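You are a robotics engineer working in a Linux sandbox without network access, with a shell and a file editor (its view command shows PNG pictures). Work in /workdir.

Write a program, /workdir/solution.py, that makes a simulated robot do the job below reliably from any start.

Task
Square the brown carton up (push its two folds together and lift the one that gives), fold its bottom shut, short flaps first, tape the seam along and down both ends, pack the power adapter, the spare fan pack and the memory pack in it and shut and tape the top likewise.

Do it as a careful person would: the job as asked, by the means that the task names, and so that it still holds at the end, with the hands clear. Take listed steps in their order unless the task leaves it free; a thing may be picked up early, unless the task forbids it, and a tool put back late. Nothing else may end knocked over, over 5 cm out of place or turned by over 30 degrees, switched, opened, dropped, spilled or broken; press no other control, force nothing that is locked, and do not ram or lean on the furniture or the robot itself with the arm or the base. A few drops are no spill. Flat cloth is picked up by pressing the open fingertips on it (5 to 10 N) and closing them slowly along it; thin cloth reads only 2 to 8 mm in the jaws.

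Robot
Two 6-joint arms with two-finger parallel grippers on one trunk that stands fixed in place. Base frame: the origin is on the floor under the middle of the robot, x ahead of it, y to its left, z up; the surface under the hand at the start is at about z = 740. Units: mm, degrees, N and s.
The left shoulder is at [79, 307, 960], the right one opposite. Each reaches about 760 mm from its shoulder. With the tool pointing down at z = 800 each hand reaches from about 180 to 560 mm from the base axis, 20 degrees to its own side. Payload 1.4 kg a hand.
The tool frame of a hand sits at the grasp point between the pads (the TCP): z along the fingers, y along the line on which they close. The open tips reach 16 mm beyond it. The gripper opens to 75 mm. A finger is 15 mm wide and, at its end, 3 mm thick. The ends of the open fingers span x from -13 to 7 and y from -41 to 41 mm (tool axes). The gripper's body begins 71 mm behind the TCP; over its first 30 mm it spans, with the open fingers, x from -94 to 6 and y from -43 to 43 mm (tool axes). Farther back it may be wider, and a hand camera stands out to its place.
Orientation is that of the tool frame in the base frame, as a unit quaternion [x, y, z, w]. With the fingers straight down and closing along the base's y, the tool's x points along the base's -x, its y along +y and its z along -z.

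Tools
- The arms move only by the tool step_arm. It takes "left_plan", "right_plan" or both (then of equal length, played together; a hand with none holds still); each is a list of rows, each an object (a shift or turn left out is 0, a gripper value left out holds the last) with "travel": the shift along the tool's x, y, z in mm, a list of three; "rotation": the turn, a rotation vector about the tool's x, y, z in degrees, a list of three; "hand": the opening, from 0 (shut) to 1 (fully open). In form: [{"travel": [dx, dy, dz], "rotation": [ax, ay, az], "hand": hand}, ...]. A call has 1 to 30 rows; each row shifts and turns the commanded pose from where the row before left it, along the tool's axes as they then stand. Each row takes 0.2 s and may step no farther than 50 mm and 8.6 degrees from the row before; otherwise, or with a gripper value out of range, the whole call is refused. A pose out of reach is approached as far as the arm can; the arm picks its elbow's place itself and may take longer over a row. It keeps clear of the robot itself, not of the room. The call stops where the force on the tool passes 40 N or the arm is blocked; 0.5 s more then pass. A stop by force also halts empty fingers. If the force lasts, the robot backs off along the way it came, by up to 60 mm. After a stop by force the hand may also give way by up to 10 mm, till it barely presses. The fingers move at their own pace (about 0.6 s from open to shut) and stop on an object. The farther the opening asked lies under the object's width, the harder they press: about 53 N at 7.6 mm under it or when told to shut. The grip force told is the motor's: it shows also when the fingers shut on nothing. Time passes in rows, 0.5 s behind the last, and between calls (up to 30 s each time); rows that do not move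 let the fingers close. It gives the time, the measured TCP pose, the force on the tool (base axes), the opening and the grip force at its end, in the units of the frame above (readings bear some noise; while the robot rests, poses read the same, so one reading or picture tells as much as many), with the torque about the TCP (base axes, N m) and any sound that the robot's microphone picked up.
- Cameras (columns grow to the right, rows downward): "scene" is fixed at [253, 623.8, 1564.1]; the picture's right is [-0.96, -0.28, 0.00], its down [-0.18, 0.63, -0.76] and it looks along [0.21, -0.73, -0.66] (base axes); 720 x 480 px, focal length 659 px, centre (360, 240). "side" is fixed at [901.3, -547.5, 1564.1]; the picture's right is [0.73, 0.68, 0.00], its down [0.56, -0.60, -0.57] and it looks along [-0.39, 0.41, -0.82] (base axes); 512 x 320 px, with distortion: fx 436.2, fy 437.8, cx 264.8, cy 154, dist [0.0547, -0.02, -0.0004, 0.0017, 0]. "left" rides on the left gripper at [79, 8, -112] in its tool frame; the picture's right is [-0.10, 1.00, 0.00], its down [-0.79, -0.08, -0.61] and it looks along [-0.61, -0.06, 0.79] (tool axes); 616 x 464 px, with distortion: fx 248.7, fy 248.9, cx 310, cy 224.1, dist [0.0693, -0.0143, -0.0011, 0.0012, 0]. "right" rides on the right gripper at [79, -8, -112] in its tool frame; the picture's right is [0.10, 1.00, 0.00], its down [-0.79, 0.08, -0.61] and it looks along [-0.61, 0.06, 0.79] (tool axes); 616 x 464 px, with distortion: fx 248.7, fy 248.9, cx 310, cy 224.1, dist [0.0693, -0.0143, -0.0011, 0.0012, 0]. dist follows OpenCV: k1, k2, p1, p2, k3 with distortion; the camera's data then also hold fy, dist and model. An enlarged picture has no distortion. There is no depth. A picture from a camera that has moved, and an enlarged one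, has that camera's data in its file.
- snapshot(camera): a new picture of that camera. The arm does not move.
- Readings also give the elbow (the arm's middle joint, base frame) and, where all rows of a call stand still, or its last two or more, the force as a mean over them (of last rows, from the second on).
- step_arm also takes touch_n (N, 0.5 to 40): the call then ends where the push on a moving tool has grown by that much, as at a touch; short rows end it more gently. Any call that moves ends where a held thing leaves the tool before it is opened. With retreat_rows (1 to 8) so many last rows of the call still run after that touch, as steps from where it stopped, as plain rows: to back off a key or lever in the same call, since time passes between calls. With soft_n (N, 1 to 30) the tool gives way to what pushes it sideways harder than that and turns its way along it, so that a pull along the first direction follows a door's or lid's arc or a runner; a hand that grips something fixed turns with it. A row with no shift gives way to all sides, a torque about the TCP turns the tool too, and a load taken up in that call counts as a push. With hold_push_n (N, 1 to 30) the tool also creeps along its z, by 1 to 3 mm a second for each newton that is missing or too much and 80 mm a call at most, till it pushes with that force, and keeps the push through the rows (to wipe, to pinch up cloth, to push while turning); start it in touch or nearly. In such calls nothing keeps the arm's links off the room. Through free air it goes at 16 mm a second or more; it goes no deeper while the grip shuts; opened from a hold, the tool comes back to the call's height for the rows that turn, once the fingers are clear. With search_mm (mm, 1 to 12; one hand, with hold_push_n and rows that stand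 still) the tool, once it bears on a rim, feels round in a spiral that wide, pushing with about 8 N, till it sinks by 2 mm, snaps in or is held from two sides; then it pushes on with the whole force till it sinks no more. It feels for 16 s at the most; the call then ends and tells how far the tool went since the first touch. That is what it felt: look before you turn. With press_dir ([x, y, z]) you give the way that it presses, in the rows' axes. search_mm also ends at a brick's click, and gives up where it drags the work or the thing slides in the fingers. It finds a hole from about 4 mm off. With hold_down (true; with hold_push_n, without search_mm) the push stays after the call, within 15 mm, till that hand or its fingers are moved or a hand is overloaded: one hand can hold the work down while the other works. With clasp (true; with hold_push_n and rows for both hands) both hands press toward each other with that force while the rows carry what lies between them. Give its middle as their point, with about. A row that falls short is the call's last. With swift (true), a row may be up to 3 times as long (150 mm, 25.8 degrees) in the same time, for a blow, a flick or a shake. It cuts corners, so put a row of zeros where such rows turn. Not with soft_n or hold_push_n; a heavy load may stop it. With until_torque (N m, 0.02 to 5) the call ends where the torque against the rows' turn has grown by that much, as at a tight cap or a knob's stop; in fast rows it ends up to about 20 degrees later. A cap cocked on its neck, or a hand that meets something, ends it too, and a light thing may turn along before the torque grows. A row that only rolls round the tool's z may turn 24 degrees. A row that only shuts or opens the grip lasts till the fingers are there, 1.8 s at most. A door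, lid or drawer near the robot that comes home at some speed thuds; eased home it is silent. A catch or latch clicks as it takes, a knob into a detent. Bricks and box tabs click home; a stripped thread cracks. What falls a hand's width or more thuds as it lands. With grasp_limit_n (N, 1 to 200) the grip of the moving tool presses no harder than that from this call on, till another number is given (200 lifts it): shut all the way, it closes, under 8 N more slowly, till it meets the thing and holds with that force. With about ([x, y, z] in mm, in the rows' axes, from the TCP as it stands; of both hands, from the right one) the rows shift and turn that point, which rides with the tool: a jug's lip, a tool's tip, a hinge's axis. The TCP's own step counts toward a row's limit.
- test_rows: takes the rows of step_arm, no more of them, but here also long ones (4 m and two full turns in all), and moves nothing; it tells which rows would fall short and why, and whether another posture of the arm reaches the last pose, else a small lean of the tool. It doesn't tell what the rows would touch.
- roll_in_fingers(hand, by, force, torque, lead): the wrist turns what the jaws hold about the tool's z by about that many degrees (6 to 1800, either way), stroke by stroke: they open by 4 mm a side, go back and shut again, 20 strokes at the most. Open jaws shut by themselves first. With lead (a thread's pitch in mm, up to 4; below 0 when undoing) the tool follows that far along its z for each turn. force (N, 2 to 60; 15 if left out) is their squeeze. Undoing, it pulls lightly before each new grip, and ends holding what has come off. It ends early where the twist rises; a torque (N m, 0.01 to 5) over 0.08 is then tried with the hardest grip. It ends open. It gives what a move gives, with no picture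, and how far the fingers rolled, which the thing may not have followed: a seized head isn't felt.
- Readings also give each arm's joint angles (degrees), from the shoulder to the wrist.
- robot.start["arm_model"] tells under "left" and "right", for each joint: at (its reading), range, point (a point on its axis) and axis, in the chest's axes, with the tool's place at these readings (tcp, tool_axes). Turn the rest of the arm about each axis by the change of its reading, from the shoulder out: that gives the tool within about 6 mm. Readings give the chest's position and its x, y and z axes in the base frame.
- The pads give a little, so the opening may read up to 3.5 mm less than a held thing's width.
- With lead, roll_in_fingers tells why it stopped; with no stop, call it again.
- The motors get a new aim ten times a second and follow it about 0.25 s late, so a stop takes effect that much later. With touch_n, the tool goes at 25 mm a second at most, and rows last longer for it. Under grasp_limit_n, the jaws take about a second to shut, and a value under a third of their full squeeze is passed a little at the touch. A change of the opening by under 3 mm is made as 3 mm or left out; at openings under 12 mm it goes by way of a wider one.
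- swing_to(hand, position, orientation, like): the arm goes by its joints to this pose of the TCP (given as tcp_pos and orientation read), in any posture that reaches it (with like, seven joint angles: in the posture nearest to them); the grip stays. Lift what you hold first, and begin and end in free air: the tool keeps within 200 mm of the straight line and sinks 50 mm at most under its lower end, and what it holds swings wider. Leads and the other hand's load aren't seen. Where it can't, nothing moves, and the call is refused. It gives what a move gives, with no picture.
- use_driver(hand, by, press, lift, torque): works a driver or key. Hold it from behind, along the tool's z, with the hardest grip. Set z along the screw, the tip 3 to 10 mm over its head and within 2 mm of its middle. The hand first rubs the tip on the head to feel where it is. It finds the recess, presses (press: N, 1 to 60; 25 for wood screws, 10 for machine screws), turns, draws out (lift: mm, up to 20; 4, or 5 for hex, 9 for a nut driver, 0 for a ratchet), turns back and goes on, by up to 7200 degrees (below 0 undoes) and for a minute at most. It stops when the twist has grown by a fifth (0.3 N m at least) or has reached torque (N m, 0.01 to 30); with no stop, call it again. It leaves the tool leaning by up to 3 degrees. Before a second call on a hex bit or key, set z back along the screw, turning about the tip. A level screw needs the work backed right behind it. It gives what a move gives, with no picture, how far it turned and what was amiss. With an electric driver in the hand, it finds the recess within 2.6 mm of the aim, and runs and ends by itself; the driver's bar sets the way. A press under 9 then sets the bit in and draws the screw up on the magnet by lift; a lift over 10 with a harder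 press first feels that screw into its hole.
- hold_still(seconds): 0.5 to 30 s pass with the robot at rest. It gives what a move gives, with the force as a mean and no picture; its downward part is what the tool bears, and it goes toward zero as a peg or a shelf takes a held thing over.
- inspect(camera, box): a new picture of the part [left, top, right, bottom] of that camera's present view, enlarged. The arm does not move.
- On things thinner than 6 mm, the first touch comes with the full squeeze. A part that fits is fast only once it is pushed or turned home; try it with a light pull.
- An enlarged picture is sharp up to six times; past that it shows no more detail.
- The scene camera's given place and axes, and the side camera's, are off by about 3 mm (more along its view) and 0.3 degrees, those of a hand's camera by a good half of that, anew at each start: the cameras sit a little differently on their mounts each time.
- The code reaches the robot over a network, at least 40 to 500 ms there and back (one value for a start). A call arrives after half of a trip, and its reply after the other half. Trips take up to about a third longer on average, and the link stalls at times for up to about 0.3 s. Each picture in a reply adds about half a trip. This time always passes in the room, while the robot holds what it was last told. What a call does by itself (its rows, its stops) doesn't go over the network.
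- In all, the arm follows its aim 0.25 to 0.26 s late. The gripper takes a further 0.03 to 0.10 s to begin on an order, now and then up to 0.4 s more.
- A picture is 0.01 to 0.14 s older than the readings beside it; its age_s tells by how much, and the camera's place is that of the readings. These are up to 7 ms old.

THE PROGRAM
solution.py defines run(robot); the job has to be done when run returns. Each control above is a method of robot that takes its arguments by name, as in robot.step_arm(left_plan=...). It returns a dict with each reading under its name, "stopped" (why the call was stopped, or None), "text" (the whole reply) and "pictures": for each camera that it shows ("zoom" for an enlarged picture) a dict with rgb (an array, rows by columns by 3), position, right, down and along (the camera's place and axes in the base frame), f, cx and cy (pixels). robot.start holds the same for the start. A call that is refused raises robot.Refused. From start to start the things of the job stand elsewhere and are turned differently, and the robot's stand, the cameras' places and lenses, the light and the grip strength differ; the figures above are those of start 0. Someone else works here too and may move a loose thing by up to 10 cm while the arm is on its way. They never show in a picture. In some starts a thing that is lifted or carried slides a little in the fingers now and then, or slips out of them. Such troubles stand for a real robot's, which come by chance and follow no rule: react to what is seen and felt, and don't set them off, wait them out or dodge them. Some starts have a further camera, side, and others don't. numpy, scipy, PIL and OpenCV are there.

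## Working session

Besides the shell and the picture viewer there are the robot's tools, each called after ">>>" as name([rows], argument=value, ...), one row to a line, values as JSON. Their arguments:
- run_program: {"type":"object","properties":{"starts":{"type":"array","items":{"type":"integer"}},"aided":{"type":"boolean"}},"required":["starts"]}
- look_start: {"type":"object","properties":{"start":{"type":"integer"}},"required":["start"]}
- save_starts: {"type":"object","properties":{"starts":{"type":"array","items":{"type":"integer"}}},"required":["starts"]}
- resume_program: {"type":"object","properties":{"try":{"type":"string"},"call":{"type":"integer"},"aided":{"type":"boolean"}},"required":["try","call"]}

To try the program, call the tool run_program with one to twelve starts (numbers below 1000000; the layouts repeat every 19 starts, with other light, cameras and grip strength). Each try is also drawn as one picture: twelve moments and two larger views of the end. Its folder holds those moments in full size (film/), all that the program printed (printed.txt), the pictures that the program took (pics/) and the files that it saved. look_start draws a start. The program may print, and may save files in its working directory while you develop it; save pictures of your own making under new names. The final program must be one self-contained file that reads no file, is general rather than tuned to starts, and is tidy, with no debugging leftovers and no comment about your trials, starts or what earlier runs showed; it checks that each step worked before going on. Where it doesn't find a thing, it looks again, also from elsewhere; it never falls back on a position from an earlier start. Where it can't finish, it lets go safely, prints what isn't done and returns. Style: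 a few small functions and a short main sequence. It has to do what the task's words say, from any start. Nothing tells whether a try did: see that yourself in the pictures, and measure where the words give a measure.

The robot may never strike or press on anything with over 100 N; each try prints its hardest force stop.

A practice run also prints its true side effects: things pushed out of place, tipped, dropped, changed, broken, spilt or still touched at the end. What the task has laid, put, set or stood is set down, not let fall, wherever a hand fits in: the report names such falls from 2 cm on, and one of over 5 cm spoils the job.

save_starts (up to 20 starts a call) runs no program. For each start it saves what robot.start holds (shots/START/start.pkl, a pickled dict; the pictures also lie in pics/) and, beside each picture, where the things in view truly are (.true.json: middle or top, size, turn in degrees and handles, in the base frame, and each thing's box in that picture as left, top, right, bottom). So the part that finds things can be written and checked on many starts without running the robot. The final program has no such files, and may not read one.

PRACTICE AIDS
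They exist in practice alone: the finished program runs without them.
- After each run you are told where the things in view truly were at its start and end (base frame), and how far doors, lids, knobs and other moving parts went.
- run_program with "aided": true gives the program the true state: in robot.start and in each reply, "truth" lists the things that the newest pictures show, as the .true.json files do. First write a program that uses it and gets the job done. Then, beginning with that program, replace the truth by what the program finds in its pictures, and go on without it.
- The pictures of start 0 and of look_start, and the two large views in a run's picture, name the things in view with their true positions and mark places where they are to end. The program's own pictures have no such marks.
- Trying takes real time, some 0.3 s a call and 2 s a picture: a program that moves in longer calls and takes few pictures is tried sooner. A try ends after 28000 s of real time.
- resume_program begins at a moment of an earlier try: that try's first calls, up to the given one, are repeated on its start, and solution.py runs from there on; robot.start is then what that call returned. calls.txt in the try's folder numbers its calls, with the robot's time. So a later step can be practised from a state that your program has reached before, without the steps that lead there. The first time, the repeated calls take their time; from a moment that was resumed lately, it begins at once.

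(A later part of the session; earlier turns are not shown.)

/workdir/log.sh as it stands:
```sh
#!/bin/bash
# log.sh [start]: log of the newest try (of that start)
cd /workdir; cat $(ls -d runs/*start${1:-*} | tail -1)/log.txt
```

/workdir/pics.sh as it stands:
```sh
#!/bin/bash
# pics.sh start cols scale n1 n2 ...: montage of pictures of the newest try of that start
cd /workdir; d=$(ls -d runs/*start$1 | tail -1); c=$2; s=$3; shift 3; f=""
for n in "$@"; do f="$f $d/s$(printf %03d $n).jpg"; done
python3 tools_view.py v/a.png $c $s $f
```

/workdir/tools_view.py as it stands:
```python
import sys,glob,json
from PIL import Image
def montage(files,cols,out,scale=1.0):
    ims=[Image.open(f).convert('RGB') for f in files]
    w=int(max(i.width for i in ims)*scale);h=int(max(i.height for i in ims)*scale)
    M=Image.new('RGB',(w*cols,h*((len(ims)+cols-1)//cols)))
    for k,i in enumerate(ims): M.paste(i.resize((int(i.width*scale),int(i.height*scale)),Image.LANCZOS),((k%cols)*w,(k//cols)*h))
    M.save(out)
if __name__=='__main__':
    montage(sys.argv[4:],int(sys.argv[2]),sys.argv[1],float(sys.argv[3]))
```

```bash
cd /workdir && cat src/i_tape.py; ./log.sh 58 | awk '/slipped/{f=1} f' | grep -v PRINT | cut -c1-150 | head -60
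```

```text
# ---------------------------------------------------------------- taping

def gun_holds(leans, side):
    return np.array([tip_at((-50, -17.5, -14), aim((sin(a), 0, -cos(a)), side * X)) for a in leans])


WORKING_HOLD = gun_holds([18], 1)
TURNING_HOLDS = np.vstack([gun_holds((25, 15, 33, 40), -1), gun_holds((18, 5, 30), 1)])
ROLLS = np.arange(0, 360, 10)
LAYING_TILTS = [rot(Y, min(21 * sin(roll), 0)) @ rot(X, roll) for roll in (0, -12, 12, -25, 25, -40, 40, -55, -90, -100, 180)]


def rolled_holds(rolls):
    """Holds all round the gun's handle."""
    holds = np.vstack([gun_holds(range(-50, 61, 10), side) for side in (1, -1)])
    return np.vstack([pose((0, -17.5, 0), rot(X, roll)) @ pose((-8, 17.5, 6)) @ holds for roll in rolls])


def laying(cell, holds):
    """Which of these holds, the earlier the better, can lay the gun on the board with its hub most nearly upward, and where."""
    arm, gun, home = cell.right, cell.gun, cell.gun_home
    x, y, turn = (a.ravel() for a in np.meshgrid((-100, -60, -20), (0, 50, 100), range(-180, 180, 20)))
    for tilt in LAYING_TILTS:
        places = lying_at(gun, home[0, 3] + x, home[1, 3] + y, heading(home) + turn, tilt)
        T = places[:, None] @ holds
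        room = np.minimum(joint_margin(arm.joints(np.array([T, backed(T, 60)]))).min(0) - 4, room_round(gun, places)[:, None] - 15)
        if (room > 0).any():
            room[room > 0] = np.minimum(room[room > 0], room_at(arm, gun, T[room > 0], cell.obstacles()[:1], 58))
        if (room > 0).any():
            score = np.minimum(room, 10) - 1000 * (room <= 0) - (np.abs(turn) + 2 * x - y)[:, None] / 20 - np.arange(len(holds)) / 5
            k, best = np.unravel_index(score.argmax(), score.shape)
            return best, places[k]
    raise Trouble('the tape gun lies where it cannot be gripped')


def right_gun(cell):
    """Take the fallen gun by its handle and roll it toward its proper side. Let go aslant, it sinks down on that side.

    The jaws may meet the handle askew: they turn it till its nearest faces lie between them."""
    arm, gun, grips, seats = cell.right, cell.gun, rolled_holds(ROLLS), rolled_holds(90 * np.round(ROLLS / 90))
    ground = box_around(np.eye(4), block((0, -2000, 0), (2000, 2000, apply(gun.place, np.vstack(gun.parts()))[:, 2].min() - 3)))
    T = gun.place @ grips
    room = np.minimum(room_at(arm, gun, T, [ground, box_around(gun.place, gun.parts()[0])], 58), joint_margin(arm.joints(backed(T, 60))) - 4)
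    order = np.argsort(rows_between(grips, seats, 100, 4) - np.minimum(room, 10))
    order = order[room[order] > np.clip(room.max() - 5, -4, 2)][:150]
    best, place = laying(cell, seats[order])
    take(arm, gun, lambda: grips[order[best]], 58, 23, 200, backed)
    arm.carry(gun, seats[order[best]])
    arm.move(raised(arm.aim, 45), step=12)
    arm.go(raised(place @ arm.hold, 50))
    put(arm, place, 70, backed)
    gun.fall(place)


def shift_gun(cell, place):
    """Lay the gun in another place, or as far toward it as the wrist can turn it at one go."""
    arm, gun = cell.right, cell.gun
    for share in (1, 0.7, 0.4):
        goal = between(gun.place, place, share)
        if np.minimum(room_at(arm, gun, gun.place @ TURNING_HOLDS), room_at(arm, gun, goal @ TURNING_HOLDS)).max() > 2:
            break
    take(arm, gun, lambda: best_hold(arm, gun, TURNING_HOLDS, gun.place, goal), 55, 23, 200)
    put(arm, goal, 55)


def handy_place(cell):
    """The nearest place for the gun from which the right hand can take it in the hold for taping."""
    arm, gun, here = cell.right, cell.gun, cell.gun.place
    x, y, turn = (a.ravel() for a in np.meshgrid(np.arange(-120, 31, 15), np.arange(-40, 61, 20), np.arange(0, 91, 6)))
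    places = flat_pose(here[0, 3] + x, here[1, 3] + y, here[2, 3], heading(here) + turn)
    skin = apply(places, gun.skin())
    gaps = np.min([box_gap(skin, box).min(-1) for box in cell.obstacles(but=[gun])[1:]], 0)
    room = np.minimum(room_at(arm, gun, places @ WORKING_HOLD[0]), np.max([room_at(arm, gun, places @ hold) for hold in TURNING_HOLDS], 0))
    cost = np.hypot(x, y) + turn + 15 * np.maximum(10 - room, 0) + 5 * np.maximum(60 - gaps, 0) + 500 * ~cell.on_board(places[:, :3, 3], 70)
    return places[cost.argmin()]


def take_gun(cell):
    arm, gun = cell.right, cell.gun
    if gun.fallen:
        return_gun(cell)
    find(arm, gun, 300)
    if cell.gun_home is None:
        cell.gun_home = gun.place
    if room_at(arm, gun, gun.place @ WORKING_HOLD).max() < 2:
        shift_gun(cell, handy_place(cell))
        find(arm, gun, 300)
    take(arm, gun, lambda: best_hold(arm, gun, WORKING_HOLD, gun.place), 55, 23, 200)
    arm.move(raised(arm.aim, 45), step=12)


def roller_at(arm, point, nose, force=(0, 0, 0)):
    """The aim with which the gun's roller pushes at a point of the carton's frame, with the gun's nose down by an angle."""
    C, R = arm.cell.carton.place, rot(Z, 180) @ rot(Y, nose) @ rot(X, 90)
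    return arm.pushing(C @ pose(point - R @ ROLLER, R) @ arm.hold, C[:3, :3] @ force, apply(inv(arm.hold), ROLLER))


def hold_long_flaps(cell):
    """The left fingers straddle the seam near its end and press both long flaps shut. The gun waits by the other end."""
    arm, R = cell.left, aim((-1, 0, -1.2), -Z)
    approach(cell.carton, 72, lambda: {arm: at(arm, R, (70, 0, 145)), cell.right: roller_at(cell.right, (-175, 0, 40), 96)})
    check_hold(cell.right)
    arm.move(at(arm, R, (68, 0, 95)), at(arm, R, (68, 0, 70), (0, 0, -4)), step=10)
    arm.move(*[at(arm, R, (68, 0, 52), (0, 0, -5))] * 3, step=6, width=42)
    arm.hold_down(16)
    if apply(inv(cell.carton.place), arm.tip)[2] > 59:
        raise Trouble('the long flaps do not shut')


def flattest_nose(arm):
    """The gun goes down the left end as nearly level as the robot's pole lets the wrist behind it."""
    for nose in range(24, 37, 2):
        middles, radii = arm.balls(arm.joints(roller_at(arm, (133, 0, 30), nose)))
        if (box_gap(middles, box_around(np.eye(4), POLE)) - radii).min() > 12:
            break
    return nose


def lay_tape(cell):
    """Roll the tape up the right end, along the seam and down the left end, and cut it there.

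    Once the tape sticks, the gun cannot leave before the cut, so it goes on after a stop."""
    left, right, aside = cell.left, cell.right, 0.0
    low, flat = -3 if cell.carton.floored else -18, flattest_nose(right)

    def roll(*legs):
        nonlocal aside
        for x, z, nose, push, press in legs:
            try:
                right.move(roller_at(right, (x, aside, z), nose, (push, 0, -press)), step=5, turn=3)
            except Trouble:
                if right.held is None:
                    raise
            off = apply(inv(cell.carton.place) @ right.place @ inv(right.hold), ROLLER)[1]
            aside = np.clip(aside - 0.6 * off, -12, 12)
    roll((-150, low, 96, 0, 0), (-136, low, 96, 0, 0), (-123, low, 96, 4, 0), (-123, 18, 96, 5, 0), (-123, 43, 96, 5, 0), (-125, 50, 96, 0, 0),
         (-122, 66, 88, 0, 0), (-104, 66, 80, 0, 0), (-102, 58, 76, 0, 5), (-80, 58, 71, 1, 8), (-55, 58, 66, 1, 8))
    R = aim((-0.62, 0.67, -0.41), -Z)
    left.lift_off(at(left, aim((-1, 0, -1.2), -Z), (100, -20, 90)))
    left.move(at(left, R, (75, -90, 90)), width=0)
    left.move(at(left, R, (55, -58, 70)), at(left, R, (55, -56, 47), (0, 0, -4)), step=10)
    left.hold_down(12)
    roll(*[(x, 58, 60 - x / 10, 1.5, 8) for x in (-25, 5, 35, 65, 95)], (108, 58, 46, 1, 4), (136, 44, 40, 0, 0), (133, 30, flat, 0, 0),
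         (122, 30, flat, -4, 0), (122, 10, flat, -4, 0), *[(123, low - 3, nose, -3.5, 0) for nose in (flat, 42, 60)], (160, low, 58, 0, 0))
    left.lift_off(at(left, R, (65, -110, 100)))


def tape_shows(arm):
    """Whether the tape stands out from the card on this hand's half of the seam and down that end."""
    carton, end, shown = arm.cell.carton, SIDE[arm.name], np.zeros(2, bool)
    spots = np.array([[(end * x, 0, 47.5) for x in (10, 50, 90)], [(end * 113.5, 0, z) for z in (35, 27, 19)]])
    for aside in (0, 0.8, -0.8):
        view = find(arm, carton, 310, carton.place[:3, :3] @ (-1.5 * end, aside, -1), 3 * SURE, (80 * end, 0, 20))
        pixels = np.array([view.project(apply(carton.place, spots + y * Y)) for y in (-42, -9, 9, 42)])
        tints = np.log(sample(view.rgb, pixels) + 8)
        contrast = np.linalg.norm(tints[1] + tints[2] - tints[0] - tints[3], axis=-1) / 2 * sample(view.inside, pixels).min(0)
        log('TAPE', arm.name, ints(100 * contrast.ravel()))
        shown |= np.median(contrast, 1) > 0.13
        if shown.all():
            break
    rest(arm)
    return shown.all() and min(carton.values[3:5]) > 80


def tape(cell):
    left, right, carton = cell.left, cell.right, cell.carton
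    for _ in range(3):
        if min(carton.values[3:5]) > 80 and tape_shows(right) and tape_shows(left):
            return
        recentre(cell)
        rest(left)
        take_gun(cell)
        hold_long_flaps(cell)
        expect_flaps(carton, (90, 90, 90, 90))
        lay_tape(cell)
        rest(left)
        right.move(roller_at(right, (170, 0, 110), 60), step=15, turn=4)
        put_back(right)
    raise Trouble('the tape does not hold')


def return_gun(cell):
    gun = cell.gun
    for _ in range(7):
        find(cell.right, gun, 300)
        if gun.fallen:
            find(cell.right, gun, 300, (0.7, 0.4, -1))
        if gun.place[2, 2] < 0.98 or not cell.on_board(gun.place[:3, 3], 70):
            right_gun(cell)
        elif gun.offset(cell.gun_home, gun.values) > 25:
            shift_gun(cell, cell.gun_home)
        else:
            gun.fallen = False
            return
    raise Trouble('the tape gun is not back in its place')
TROUBLE the tape gun slipped out of the right hand < lose_hold go approach hold_long_flaps tape
[379] l 88,-1,221 F2,-1,-2 w72 | 425,-118,795 y132 t0 -1,92,88,52,49
[380] r -333,179,460 F-1,0,-1 | 425,-118,795 y132 t0 -1,92,88,52,49
see134 left carton 0.89/108 d1.7 err -2,0,-1,0 T -1,92,88,52,49 E -2,90,85,52,49
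see135 right tape gun 0.78/115 d4.8 err 2,-1,2 0.7 tilt 93/90 h 1,-2,11 g0
see136 right tape gun 0.84/85 d1.8 err 1,-2,2 0.1 tilt 92/90 h -1,-2,7 g0
see137 right tape gun 1.00/65 d2.9 err -2,-2,2 -0.0 tilt 92/90 h -4,-2,6 g0
see138 scene tape gun NO
see139 right tape gun 0.97/97 d7.9 err 4,4,1 0.8 tilt 91/90 h 4,4,1 g0
[396] r -297,219,17 F1,1,1 w58 | 425,-118,795 y132 t0 -1,92,88,52,49
[397] r -326,208,-2 F2,1,2 w58 | 425,-118,795 y132 t0 -1,?,88,52,49
[398] r -334,206,4 F-1,-1,1 w22 | 425,-118,795 y132 t0 -1,?,88,52,?
[399] r -256,50,124 F0,-1,-5 w22 | 425,-118,795 y132 t0 -1,?,88,52,49
[400] r -269,44,161 F1,0,-6 w22 | 425,-118,795 y132 t0 -1,?,88,52,49
[403] r -264,339,7 F1,1,-2 w22 | 425,-118,795 y132 t0 -1,92,88,52,49
[404] r -266,337,-2 F5,-2,4 w22 | 425,-118,795 y132 t0 -1,92,88,52,49
[405] r -99,222,-17 F5,-3,7 w22 | 425,-118,795 y132 t0 -1,92,88,52,49
[406] r -91,229,-15 F1,3,8 w70 | 425,-118,795 y132 t0 -1,92,88,52,49
[407] r -104,229,31 F0,0,-1 w70 | 425,-118,795 y132 t0 -1,92,88,52,49
see140 right tape gun 0.91/115 d1.9 err -1,-2,4 -0.5 tilt 2/0 h -1,-1,7 g0
see141 right tape gun 0.88/95 d3.3 err -2,-3,3 0.1 tilt 1/0 h -3,-3,5 g0
see142 scene tape gun 0.98/59 d2.8 err 0,-3,3 0.2 tilt 1/0 h -2,-3,5 g0
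see143 right tape gun 0.81/93 d1.6 err 1,-2,0 -0.0 tilt 1/0 h -1,-1,0 g0
[415] r -97,219,8 F0,1,1 w55 | 425,-118,795 y132 t0 -1,92,88,52,49
[416] r -98,219,-30 F-1,0,1 w55 | 425,-118,795 y132 t0 -1,92,88,52,49
[417] r -97,220,-31 F1,0,3 w22 | 425,-118,795 y132 t0 -1,92,88,52,49
[418] r -256,332,-1 F0,1,-4 w22 | 425,-118,795 y132 t0 -1,92,88,52,49
[419] r -425,140,9 F2,-1,-4 w22 | 425,-118,795 y132 t0 -1,?,88,52,49
[420] r -428,138,-2 F0,0,-3 w22 | 425,-118,795 y132 t0 -1,?,88,52,49
[421] r -289,275,-25 F2,-1,-1 w22 | 425,-118,795 y132 t0 -1,?,88,52,49
[422] r -289,274,-24 F0,1,-1 w55 | 425,-118,795 y132 t0 -1,?,88,52,49
[423] r -279,278,25 F-2,-1,-1 w55 | 425,-118,795 y132 t0 -1,92,88,52,49
see144 right tape gun 0.84/135 d1.2 err 1,0,0 0.7 tilt 0/0 h 1,0,1 g0
see145 right tape gun 0.78/101 d1.4 err -1,-2,0 0.1 tilt 0/0 h -1,-2,1 g0
see146 right tape gun 0.82/146 d1.1 err 0,0,1 0.6
see147 scene tape gun NO
see148 right tape gun 0.80/90 d2.7 err -1,-2,0 0.1
[433] r -289,274,10 F-1,0,1 w55 | 425,-118,795 y132 t0 -1,?,88,52,49
[434] r -291,275,-28 F0,0,1 w55 | 425,-118,795 y132 t0 -1,?,88,52,49
[435] r -291,274,-28 F0,0,0 w22 | 425,-118,795 y132 t0 -1,?,88,52,49
[436] r -433,136,3 F0,0,-4 w22 | 425,-118,795 y132 t0 -1,?,88,52,49
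[437] r -359,95,6 F2,0,-3 w22 | 425,-118,795 y132 t0 -1,?,88,52,?
[438] r -362,95,-7 F0,0,-3 w22 | 425,-118,795 y132 t0 -1,?,88,52,?
[439] r -309,284,-28 F4,0,2 w22 | 425,-118,795 y132 t0 -1,?,88,52,?
[440] r -309,283,-27 F0,0,0 w55 | 425,-118,795 y132 t0 -1,?,88,52,?
[441] r -304,285,25 F-1,0,-1 w55 | 425,-118,795 y132 t0 -1,?,88,52,?
see149 right tape gun 0.77/98 d1.6 err 0,1,0 1.0
see150 scene tape gun NO
see151 right tape gun 0.99/148 d0.8 err -1,-2,0 0.3
[448] r -309,285,9 F3,0,0 w55 | 425,-118,795 y132 t0 -1,?,88,52,?
[449] r -310,285,-29 F0,-1,1 w55 | 425,-118,795 y132 t0 -1,?,88,52,?
[450] r -310,285,-29 F-2,0,2 w22 | 425,-118,795 y132 t0 -1,?,88,52,?
[451] r -362,88,26 F0,-1,0 w21 | 425,-118,795 y132 t0 -1,?,88,52,?
[452] r -359,90,63 F0,-1,-3 w21 | 425,-118,795 y132 t0 -1,?,88,52,49
see152 scene carton 0.93/112 d2.1 err 0,0,-2,0 T -1,92,88,52,49 E -1,90,85,53,49
see153 left carton 1.00/140 d1.4 err 0,0,-2,0 T -1,92,88,52,49 E -1,90,85,52,49
see154 right carton NO
see155 right tape gun NO
HOLD tape gun 0,0,0 0,0,0
[460] l 71,0,70 F0,0,4 w72 | 425,-118,795 y132 t0 -1,92,89,63,63
```

```bash
cd /workdir && ./pics.sh 69 3 0.8 99 101 103 109 117 142; ./log.sh 58 | grep -B9 -A8 "TROUBLE a move was stopped" | grep -v PRINT | cut -c1-150
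```

```text
[489] r 37,59,48 F4,10,-1 w16 | 429,-114,795 y124 t0 -1,92,90,52,90
[490] r 59,24,33 F8,16,7 w15 | 429,-114,795 y124 t0 -1,92,89,52,87
[491] r 89,32,30 F-1,7,4 w15 | 429,-114,795 y124 t0 -1,92,90,52,90
[492] l 87,-90,90 F2,3,-1 | 429,-114,795 y124 t0 -1,92,88,52,53
[494] r 165,31,107 F1,0,-4 w15 | 429,-114,795 y124 t0 -1,92,88,52,53
[497] r -373,32,89 F4,7,7 w14 | 429,-114,795 y124 t0 -1,?,88,52,53
[498] r -376,31,88 F6,8,8 w14 | 429,-114,795 y124 t0 -1,?,88,52,?
[499] r -361,217,26 F2,6,13 w14 | 429,-114,795 y124 t0 -1,?,88,52,?
      [500] stopped in row 1 (right hand): the force on the tool passed its limit at 40 N (the readings are from after the stop); the commanded pose i
TROUBLE a move was stopped: stopped in row 1 (right hand): the force on the tool passed its limit at 40 N (the reading < stay let_go put put_back tape
[500] r -357,228,1 F-1,0,0 w44 | 429,-114,795 y124 t0 -1,?,88,52,?
[501] l 505,-170,262 F0,1,1 | 429,-114,795 y124 t0 -1,?,88,52,?
[502] r -354,238,74 F0,0,0 w41 | 429,-114,795 y124 t0 -1,?,88,52,?
see156 left carton 0.94/181 d1.2 err -1,0,-1,0 T -1,92,88,52,53 E -1,90,85,51,53
see157 scene carton 0.88/43 d3.0 err 0,0,-1,0 T -1,92,88,52,53 E -1,90,85,51,53
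see158 left carton NO
see159 right carton 0.79/133 d1.4 err -3,0,0,0 T -1,92,88,52,53 E -1,90,85,51,53
```

View /workdir/v/a.png

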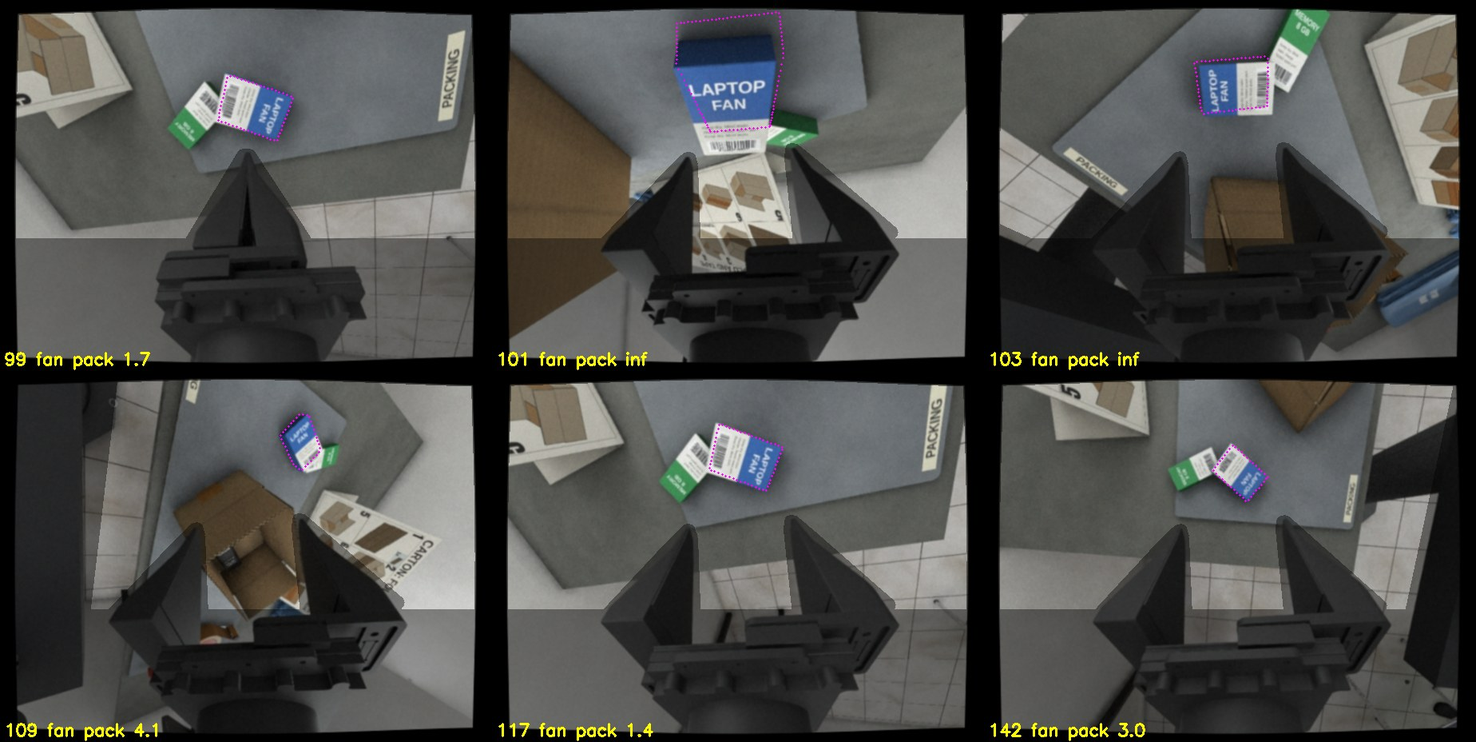

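```bash
cd /workdir && ./log.sh 58 | awk '/see155/{f=1} /\[489\]/{f=0} f' | grep -v PRINT | cut -c1-120 | head -40; ./pics.sh 58 2 0.9 151 155; cp v/a.png v/b.png; cat src/c_vision.py
```

```text
see155 right tape gun NO
HOLD tape gun 0,0,0 0,0,0
[460] l 71,0,70 F0,0,4 w72 | 425,-118,795 y132 t0 -1,92,89,63,63
[461] l 69,0,56 F0,0,6 w48 | 425,-118,795 y132 t0 -1,92,89,82,82
[462] l 69,0,47 F7,1,16 w41 | 425,-119,795 y132 t0 -1,92,90,90,90
[463] r -147,1,-4 F0,0,-5 w15 | 425,-119,795 y132 t0 -1,92,90,90,90
[464] r -132,0,-5 F-4,-2,-4 w15 | 425,-119,795 y132 t0 -1,92,90,90,90
[465] r -44,20,-6 F1,1,-5 w15 | 425,-119,795 y132 t0 -1,92,90,90,90
[466] r -25,17,16 F3,1,-4 w15 | 425,-119,795 y132 t0 -1,92,90,90,90
[467] r -25,15,41 F0,0,-4 w15 | 425,-119,795 y132 t0 -1,92,90,90,90
[468] r -116,-10,48 F1,2,-6 w15 | 426,-119,795 y132 t0 -1,92,90,90,90
[469] r -120,-6,67 F-1,-1,-4 w15 | 426,-120,795 y132 t0 -1,92,90,90,90
[470] r -102,-1,65 F-2,-2,-3 w15 | 426,-120,795 y132 t0 -1,92,90,90,90
[471] r -72,40,15 F-1,0,-4 w15 | 426,-120,795 y132 t0 -1,92,90,90,90
[472] r -27,52,-6 F1,-1,-5 w15 | 426,-120,795 y132 t0 -1,92,90,90,90
[473] r -9,52,-8 F-2,-4,-2 w15 | 426,-120,795 y132 t0 -1,92,90,90,90
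[474] l 87,-23,97 F0,0,-1 w42 | 426,-120,795 y132 t0 -1,92,88,52,53
[475] l 94,-68,92 F-1,-1,0 | 430,-113,795 y124 t0 -1,92,88,52,42
[476] l 61,-53,58 F1,-2,5 | 429,-113,795 y124 t0 -1,92,88,52,70
[477] l 53,-55,51 F1,-2,9 | 429,-114,795 y124 t0 -1,92,89,52,82
[478] r -5,51,-4 F-2,-3,-6 w15 | 429,-114,795 y124 t0 -1,92,89,52,87
[479] r -7,52,5 F-3,-6,-3 w15 | 429,-114,795 y124 t0 -1,92,90,52,89
[480] r -6,57,14 F-8,-3,-6 w15 | 429,-114,795 y124 t0 -1,92,90,52,90
[481] r 1,65,25 F-9,-1,-3 w15 | 429,-114,795 y124 t0 -1,92,90,52,90
[482] r 23,65,37 F-9,0,0 w16 | 429,-114,795 y124 t0 -1,92,90,52,90
[483] r 25,66,55 F-10,4,-4 w16 | 429,-114,795 y124 t0 -1,92,90,52,90
[484] r 33,73,73 F-9,5,-5 w15 | 429,-114,795 y124 t0 -1,92,90,52,90
[485] r 51,82,82 F-8,6,0 w15 | 429,-114,795 y124 t0 -1,92,90,52,90
[486] r 44,82,86 F-2,5,0 w15 | 429,-114,795 y124 t0 -1,92,90,52,90
[487] r 40,84,74 F-2,6,0 w15 | 429,-114,795 y124 t0 -1,92,90,52,90
[488] r 49,71,46 F-2,5,-1 w15 | 429,-114,795 y124 t0 -1,92,90,52,90


# ---------------------------------------------------------------- pictures

class SceneCamera:
    name, SPREAD, PLAY = 'scene', (3, 3, 4, 0.3, 0.3, 0.3), np.full(6, 0.03)

    def __init__(self):
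        self.errors = np.zeros(6)

    def correct(self, change):
        self.errors = self.errors + change

    @staticmethod
    def camera(given, errors):
        return nudged(given, errors)


class View:
    """A picture without lens distortion, and which of its pixels are free of the robot and of other things."""

    def __init__(self, eye, picture):
        axes = np.column_stack([picture['right'], picture['down'], picture['along']])
        self.eye, self.given = eye, pose(picture['position'], Rotation.from_matrix(axes).as_matrix())
        self.place = eye.camera(self.given, eye.errors)
        self.f = np.array([picture['f'], picture.get('fy', picture['f'])], float)
        self.centre = np.array([picture['cx'], picture['cy']]) - 0.5
        height, width = picture['rgb'].shape[:2]
        K = np.array([[self.f[0], 0, self.centre[0]], [0, self.f[1], self.centre[1]], [0, 0, 1]])
        u, v = cv2.initUndistortRectifyMap(K, np.array(picture.get('dist', np.zeros(5))), None, K, (width, height), cv2.CV_32FC1)
        self.rgb = cv2.GaussianBlur(cv2.remap(picture['rgb'].astype(np.float32), u, v, cv2.INTER_LINEAR), (0, 0), 0.7)
        self.inside = ((u > 1) & (v > 1) & (u < width - 2) & (v < height - 2)).astype(np.float32)
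        self.free, self.ground = self.inside.copy(), np.median(self.rgb, (0, 1))

    def pixels(self, local):
        return local[..., :2] / np.maximum(local[..., 2:], 5.0) * self.f + self.centre

    def project(self, points):
        return self.pixels(apply(inv(self.place), points))

    def hide(self, corners, spread):
        """Mark what a convex thing covers as not seen."""
        local = apply(inv(self.place), corners)
        if local[:, 2].max() > 20:
            hull = cv2.convexHull(np.clip(self.pixels(local), -5000, 5000).astype(np.int32))
            cv2.fillConvexPoly(self.free, hull, 0)
            cv2.polylines(self.free, [hull], True, 0, 2 * spread + 1)

    def hide_arm(self, arm):
        for part in hand_parts(arm.name, arm.width)[:3 if arm is self.eye else 4]:
            self.hide(apply(arm.place, part), 5)
        frames = link_frames(arm.name, arm.q)
        spine = [mount(arm.name), *(apply(frames[k], p) for k, p in ((0, (0, 0, 0)), (1, (0, 0, 0)), (1, (-60, 0, 0)), (2, (0, 0, 0)),
                                                                     (3, (0, 0, 0)), (5, (-44, 0, -135))))]
        for a, b in zip(spine, spine[1:]):
            for middle in apply(inv(self.place), np.linspace(a, b, 8)):
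                if middle[2] > 40 and arm is not self.eye:
                    cv2.circle(self.free, np.int32(self.pixels(middle)).tolist(), int(58 * self.f[0] / middle[2]), 0, -1)
        if arm is self.eye:
            self.free[int(self.centre[1] + 0.3 * self.f[1]):] = 0

    def tint(self):
        """Logarithms of red, green and blue against the board's."""
        return np.moveaxis(np.log((self.rgb + 8) / (self.ground + 8)).astype(np.float32), -1, 0)


def sample(image, pixels):
    flat = np.asarray(pixels, np.float32).reshape(-1, pixels.shape[-2], 2)
    return cv2.remap(image, flat[..., 0], flat[..., 1], cv2.INTER_LINEAR).reshape(pixels.shape[:-1] + image.shape[2:])


def commonest(colours):
    logs = np.log(colours + 8)
    logs -= 0.8 * logs.mean(1, keepdims=True)
    alike = cdist(logs, logs) < 0.06
    return np.median(colours[alike[alike.sum(1).argmax()]], 0)


def ramp(value, low, high):
    return np.clip((value - low) / (high - low), 0, 1).astype(np.float32)


# Each of these gives how much each pixel looks like a part of the thing, and how much like that thing alone.

def carton_colours(view):
    r, _, b = np.moveaxis(view.rgb, -1, 0)
    brown = ramp((r - b) / (r + b + 12), -0.04, 0.3)
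    return brown, brown


def gun_colours(view):
    r, g, _ = np.moveaxis(view.rgb, -1, 0)
    return carton_colours(view)[0], ramp((r - g) / (r + g + 12), 0.17, 0.3)


def board_colours(view):
    _, g, b = view.tint()
    grey = ramp(b + 3 * (b - g), -0.8, 0.25)
    return grey, 0.25 * grey


def black_colours(view):
    r, g, b = view.tint()
    dark = ramp(-np.maximum(np.maximum(r, g), b), 0.15, 1.0)
    return dark, dark


def printed_colours(view, ink):
    r, g, b = view.tint()
    return np.maximum(ink, np.maximum(ramp(r + g + b, 0.2, 1.4), ramp(r - b, 0.04, 0.25))), ink


def blue_colours(view):
    r, g, b = view.tint()
    return printed_colours(view, ramp(np.minimum(b - r, 2.5 * (b - g)), 0.1, 0.6))


def green_colours(view):
    r, g, b = view.tint()
    return printed_colours(view, ramp(np.minimum(g - r, g - b), 0.05, 0.3))


def outline(view, parts, outlined=None, spacing=3.5):
    """Points on the outline of convex parts (corners in the camera's frame), as shares between two corners, with outward normals.

    Parts after the first outlined ones only hide these."""
    hulls, ends, shares, normals, first = [], [np.zeros((0, 2), int)], [np.zeros(0)], [np.zeros((0, 2))], 0
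    for corners in parts:
        if corners[:, 2].min() > 15:
            pixels = view.pixels(corners)
            order = cv2.convexHull(pixels.astype(np.float32), returnPoints=False)[:, 0]
            sides = np.roll(pixels[order], -1, 0) - pixels[order]
            lengths = np.linalg.norm(sides, axis=1) + 1e-9
            outward = sides[:, ::-1] * (1, -1) / lengths[:, None]
            run = np.r_[0, np.cumsum(np.minimum(lengths, 600))]
            at = np.arange(spacing / 2, run[-1], spacing)
            k = np.searchsorted(run, at) - 1
            hulls.append((outward, (pixels[order] * outward).sum(1), first + len(corners)))
            ends.append(first + np.c_[order[k], np.roll(order, -1)[k]])
            shares.append((at - run[k]) / np.diff(run)[k])
            normals.append(outward[k])
        first += len(corners)
    ends, shares, normals = np.vstack(ends), np.concatenate(shares)[:, None], np.vstack(normals)
    pixels = outline_pixels(view, parts, ends, shares)
    keep = (pixels > 2).all(1) & (pixels < np.array(view.free.shape[::-1]) - 3).all(1) & (ends[:, 0] < sum(map(len, parts[:outlined])))
    for (outward, limits, last), out in itertools.product(hulls, (0.3, 2.0, 5.0)):
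        keep &= ((pixels + out * normals) @ outward.T - limits).max(1) > 0.6 * (ends[:, 0] >= last)
    return ends[keep], shares[keep], normals[keep]


def outline_pixels(view, parts, ends, shares):
    corners = np.vstack(parts)
    return view.pixels(corners[ends[:, 0]] * (1 - shares) + corners[ends[:, 1]] * shares)


def edges_near(view, likeness, pixels, normals, reach):
    """Along each normal: how far off the thing's edge is, and how clear it is (below 0 where it is hidden)."""
    steps = np.arange(-reach - 4, reach + 4.1, 0.5)
    lines = pixels[:, None] + steps[:, None] * normals[:, None]
    kernel = np.r_[np.linspace(0.5, 1, 8), 0, -np.linspace(1, 0.5, 8)][None] / 6
    drop = cv2.filter2D(sample(likeness, lines), -1, kernel)[:, 8:-8]
    clear = cv2.erode(sample(view.free, lines), np.ones((1, 13)))[:, 8:-8] > 0.99
    steps = steps[8:-8]
    peaks = clear & (drop >= np.roll(drop, 1, 1)) & (drop >= np.roll(drop, -1, 1))
    peaks[:, [0, -1]] = False
    score = np.where(peaks, drop * (1 - 0.5 * (steps / reach) ** 2), 0)
    best = np.clip(score.argmax(1), 1, len(steps) - 2)
    a, b, c = (drop[np.arange(len(best)), best + k] for k in (-1, 0, 1))
    offset = steps[best] + np.clip(0.25 * (a - c) / np.minimum(a - 2 * b + c, -1e-6), -0.25, 0.25)
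    return offset, np.where(clear[:, len(steps) // 2], np.where(score.max(1) > 0, b, 0), -1)


Fit = collections.namedtuple('Fit', 'change covariance share count')


def fit_outline(view, thing, shape, expected):
    """Find the change x, of expected covariance, at which the parts shape(x) match the picture."""
    likeness, prior, x = thing.colours(view)[0], inv(expected), np.zeros(len(expected))
    for reach in (28, 22, 16, 12, 9, 6, 4, 4):
        parts = shape(x)
        ends, shares, normals = outline(view, parts, thing.outlined)
        if len(ends) < 8:
            return Fit(x, expected, 0.0, 0)
        pixels = outline_pixels(view, parts, ends, shares)
        J = np.column_stack([((outline_pixels(view, shape(x + 0.05 * e), ends, shares) - pixels) * normals).sum(1) / 0.05
                             for e in np.eye(len(x))])
        offset, clearness = edges_near(view, likeness, pixels, normals, reach)
        trust, step = ramp(clearness, 0.1, 0.4), np.zeros(len(x))
        for scale in reach * np.array([0.6, 0.4, 0.3, 0.2, 0.2]):
            miss = offset - J @ step
            weight = trust / (1 + (miss / scale) ** 2) ** 2 / (1.3 + 0.35 * reach) ** 2
            information = J.T @ (J * weight[:, None]) + prior
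            step = np.linalg.solve(information, J.T @ (weight * offset) - prior @ x)
        x = x + step
    count = int(((np.abs(miss) < 2.0) & (trust > 0.3)).sum())
    return Fit(x, inv(information), count / max((clearness >= 0).sum(), 1), count)


def likely_places(view, thing, middle, values, reach, cell_size=4):
    """The best few places for a thing: its outline is slid over the picture as that falls on the level of its middle."""
    likeness, mark = thing.colours(view)
    steps = np.arange(-reach - thing.radius - 30, reach + thing.radius + 30, cell_size)
    grid = middle[:3, 3] + np.stack(np.broadcast_arrays(steps[None], steps[:, None], 0), -1)
    pixels = view.project(grid)
    free = sample(view.free, pixels) * (apply(inv(view.place), grid)[..., 2] > 30)
    evidence, marked = ((sample(image, pixels) * free).astype(np.float32) for image in (likeness - 0.5, mark))
    distance = np.linalg.norm(grid - middle[:3, 3], axis=-1)
    allowed = thing.cell.on_board(grid, -130 if thing.fallen else -30) & (distance < reach)
    turns, scores = [nudged(middle, np.r_[np.zeros(5), yaw]) for yaw in thing.yaws], []
    for T in turns:
        stamp = np.zeros((int(2 * thing.radius + 120) // cell_size | 1,) * 2, np.float32)
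        for part in thing.parts(values)[:thing.outlined]:
            rays = apply(T, part) - view.place[:3, 3]
            shadow = view.place[:3, 3] + rays * (middle[2, 3] - view.place[2, 3]) / np.minimum(rays[:, 2:], -20) - middle[:3, 3]
            cv2.fillConvexPoly(stamp, cv2.convexHull(np.int32(np.round(shadow[:, :2] / cell_size + len(stamp) // 2))), 1)
        areas = stamp, stamp - cv2.erode(stamp, np.ones((7, 7))), cv2.dilate(stamp, np.ones((7, 7))) - stamp
        whole, inner, outer = (area / max(area.sum(), 1) for area in areas)
        edged, filled = cv2.filter2D(evidence, -1, inner - outer, borderType=0), cv2.filter2D(marked, -1, whole, borderType=0)
        scores.append(np.where(allowed & (filled > 0.08), edged + filled - 0.03 * distance / reach, -1))
    scores, places = np.array(scores), []
    while len(places) < 4 and scores.max() > 0.15:
        k, row, column = np.unravel_index(scores.argmax(), scores.shape)
        places.append(pose(grid[row, column], turns[k][:3, :3]))
        scores[max(k - 1, 0):k + 2, max(row - 6, 0):row + 7, max(column - 6, 0):column + 7] = -1
    return places


# ---------------------------------------------------------------- the things

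TOP = 748.0
FOUND = np.array([20, 20, 0.7, 0.4, 0.4, 10])
ROLLER = np.array([141.5, -50.5, 0])
LYING = np.array([[0, 0, -1.0], [1, 0, 0], [0, -1, 0]])


def lying_at(thing, x, y, yaw=0.0, tilt=np.eye(3)):
    """The pose of a thing that rests on the board."""
    return flat_pose(x, y, TOP - (np.vstack(thing.parts()) @ tilt[2]).min(), yaw) @ pose(R=tilt)


class Thing:
    """A thing with the corners of its convex parts in its own frame. Its place is None while it is not known.

    Its guesses are other pairs of place and values that it may have, till a view tells them apart."""

    outlined = None

    def __init__(self, cell, name, colours, shape, yaws, weight=0.0, middle=(0, 0, 0)):
        self.cell, self.name, self.colours, self.shape, self.yaws = cell, name, colours, shape, yaws
        self.weight, self.middle = weight, middle
        self.place, self.values, self.guesses, self.fallen = None, np.zeros(0), [], False

    def parts(self, values=None):
        return self.shape

    def skin(self, values=None):
        return np.vstack([part[::len(part) // 20 * 2 + 1] for part in self.parts(values)])

    @property
    def radius(self):
        return np.linalg.norm(self.skin(), axis=1).max()

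    def box(self):
        return box_around(self.place, self.skin())

    def matches(self, fit):
        return fit.share > {self.cell.board: 0.55, self.cell.gun: 0.63}.get(self, 0.7) and fit.count > 22

    def offset(self, place, values):
        """How far a guess lies from what is believed."""
        return cdist(apply(place, self.skin(values)), apply(self.place, self.skin())).min(1).max()

    def expect(self, spread, *guesses):
        (self.place, self.values), *self.guesses = guesses
        self.cell.belief.reset(self, spread)

    def fall(self, place):
        self.expect(FOUND, (lying_at(self, *place[:2, 3], heading(place)), self.values))

    def correct(self, change):
        if self.place is not None:
            self.place, self.values = nudged(self.place, change), self.values + change[6:]


class Gun(Thing):
    """Its x runs from the handle to the nose and its z along the reel's hub. Its parts are reel, roller, handle and the plate under them,
    which only hides the others."""

    outlined = 3
    RESTS = [rot(Y, pitch) @ rot(X, roll) for pitch, roll in ((0, 0), (0, 180), (-21, -90), (-6, 90), (-12, -50), (-12, -130), (18, 0), (18, 180))]

    def __init__(self, cell):
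        handle = np.vstack([block((-152, -29, -13), (-23, -7, 14)), block((-152, -26, -16), (-23, -10, 17))])
        plate = np.array([(x, y, z) for x, y in ((-40, -40), (-40, 14), (72, 14), (150, -50), (143, -60)) for z in (-29, -27)])
        shape = [drum(36, 9, 54, -24, 26), drum(*ROLLER[:2], 12, -24, 24, 8), handle, plate]
        super().__init__(cell, 'tape gun', gun_colours, shape, range(0, 360, 12), 5.2, (20, -5, -3))

    def fall(self, place):
        """It may lie on either side, stand on either edge or lean on something."""
        self.expect((20, 20, 7, 11, 11, 10), *[(lying_at(self, *place[:2, 3], heading(place), R), self.values) for R in self.RESTS])


class Carton(Thing):
    """Its values are the skew (0 when square) and the angles of the flaps: left, right, front, back at +Z, then at -Z."""

    def __init__(self, cell):
        super().__init__(cell, 'carton', carton_colours, None, range(-36, 37, 6))
        self.values = np.r_[88.0, np.zeros(8)]

    @property
    def lies(self):
        return abs(self.place[2, 2]) < 0.5

    @property
    def floored(self):
        """Whether the flaps at -Z are shut."""
        return min(self.values[7:]) > 60

    @property
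    def depth(self):
        return 47 if self.floored else 121

    def fall(self, place):
        """It may stand or lie now, and be skewed."""
        x, y, yaw, skews = *place[:2, 3], heading(place), (0,) if self.floored else (3, 20, 45, 88)
        guesses = [(flat_pose(x, y, TOP + self.depth, yaw), skew) for skew in skews[:2]]
        guesses += [(flat_pose(x, y, TOP + 3.5 + 75 * cos(skew), yaw - 90) @ pose(R=LYING), skew) for skew in skews]
        self.expect(np.r_[20, 20, 3, 1, 1, 10, 8, np.full(8, 5.0)], *[(T, np.r_[skew, self.values[1:]]) for T, skew in guesses])

    def parts(self, values=None):
        skew, *flaps = self.values if values is None else values
        across, parts = np.array([sin(skew), cos(skew), 0]), []
        for k, (middle, way, length, height) in enumerate(((110 * X, across, 75, 41.5), (-110 * X, -across, 75, 41.5),
                                                           (75 * across, -X, 110, 45.5), (-75 * across, X, 110, 45.5))):
            out = np.array([way[1], -way[0], 0])
            middle = middle + 1.75 * out
            parts.append(middle + CORNERS @ np.array([length * way, 1.75 * out, height * Z]))
            for up, fold in ((Z, flaps[k]), (-Z, flaps[k + 4])):
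                along, face = cos(fold) * up - sin(fold) * out, cos(fold) * out + sin(fold) * up
                parts.append(middle + height * up + 38 * along + CORNERS @ np.array([(length - 2) * way, 1.75 * face, 38 * along]))
        return parts


class Belief:
    """A Kalman filter over the errors of arms and cameras and the places of things."""

    def __init__(self):
        self.spans, self.covariance = {}, np.zeros((0, 0))

    def reset(self, item, spread):
        if item not in self.spans:
            self.spans[item] = len(self.covariance) + np.arange(len(spread))
            self.covariance = np.pad(self.covariance, (0, len(spread)))
        self.covariance[self.spans[item]] = self.covariance[:, self.spans[item]] = 0
        self.loosen(item, spread)

    def loosen(self, item, spread):
        span = self.spans[item][:len(spread)]
        self.covariance[span, span] += np.square(spread)

    def link(self, view, thing, place):
        """How a thing's look in a picture hangs on all that is estimated, and the covariance to expect of that look."""
        eye = view.eye
        J = np.column_stack([nudge_between(place, view.place @ inv(eye.camera(view.given, eye.errors + 0.01 * e)) @ place) / 0.01
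                             for e in np.eye(len(eye.errors))])
        A = np.zeros((len(self.spans[thing]), len(self.covariance)))
        A[:, self.spans[thing]], A[:6, self.spans[eye]] = np.eye(len(A)), J
        expected = A @ self.covariance @ A.T + 1e-4 * np.eye(len(A))
        expected[:6, :6] += J * eye.PLAY ** 2 @ J.T
        return A, expected

    def fit(self, view, thing, place, values):
        def shape(x):
            T = inv(view.place) @ nudged(place, x)
            return [apply(T, part) for part in thing.parts(values + x[6:])]
        return fit_outline(view, thing, shape, self.link(view, thing, place)[1])

    def best_fits(self, view, thing, guesses):
        """Fit, place and values of each guess that matches a view about as well as any, in the order given."""
        fits = [(self.fit(view, thing, *guess), *guess) for guess in guesses]
        scores = [thing.matches(fit) * fit.share ** 3 * fit.count for fit, *_ in fits]
        return [fit for fit, score in zip(fits, scores) if score > 0.85 * max(scores)]

    def update(self, view, thing, fit):
        A, expected = self.link(view, thing, thing.place)
        gain = self.covariance @ A.T @ inv(expected)
        self.covariance -= gain @ (expected - fit.covariance) @ gain.T
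        for item, span in self.spans.items():
            item.correct(gain[span] @ fit.change)
        view.place = view.eye.camera(view.given, view.eye.errors)
```

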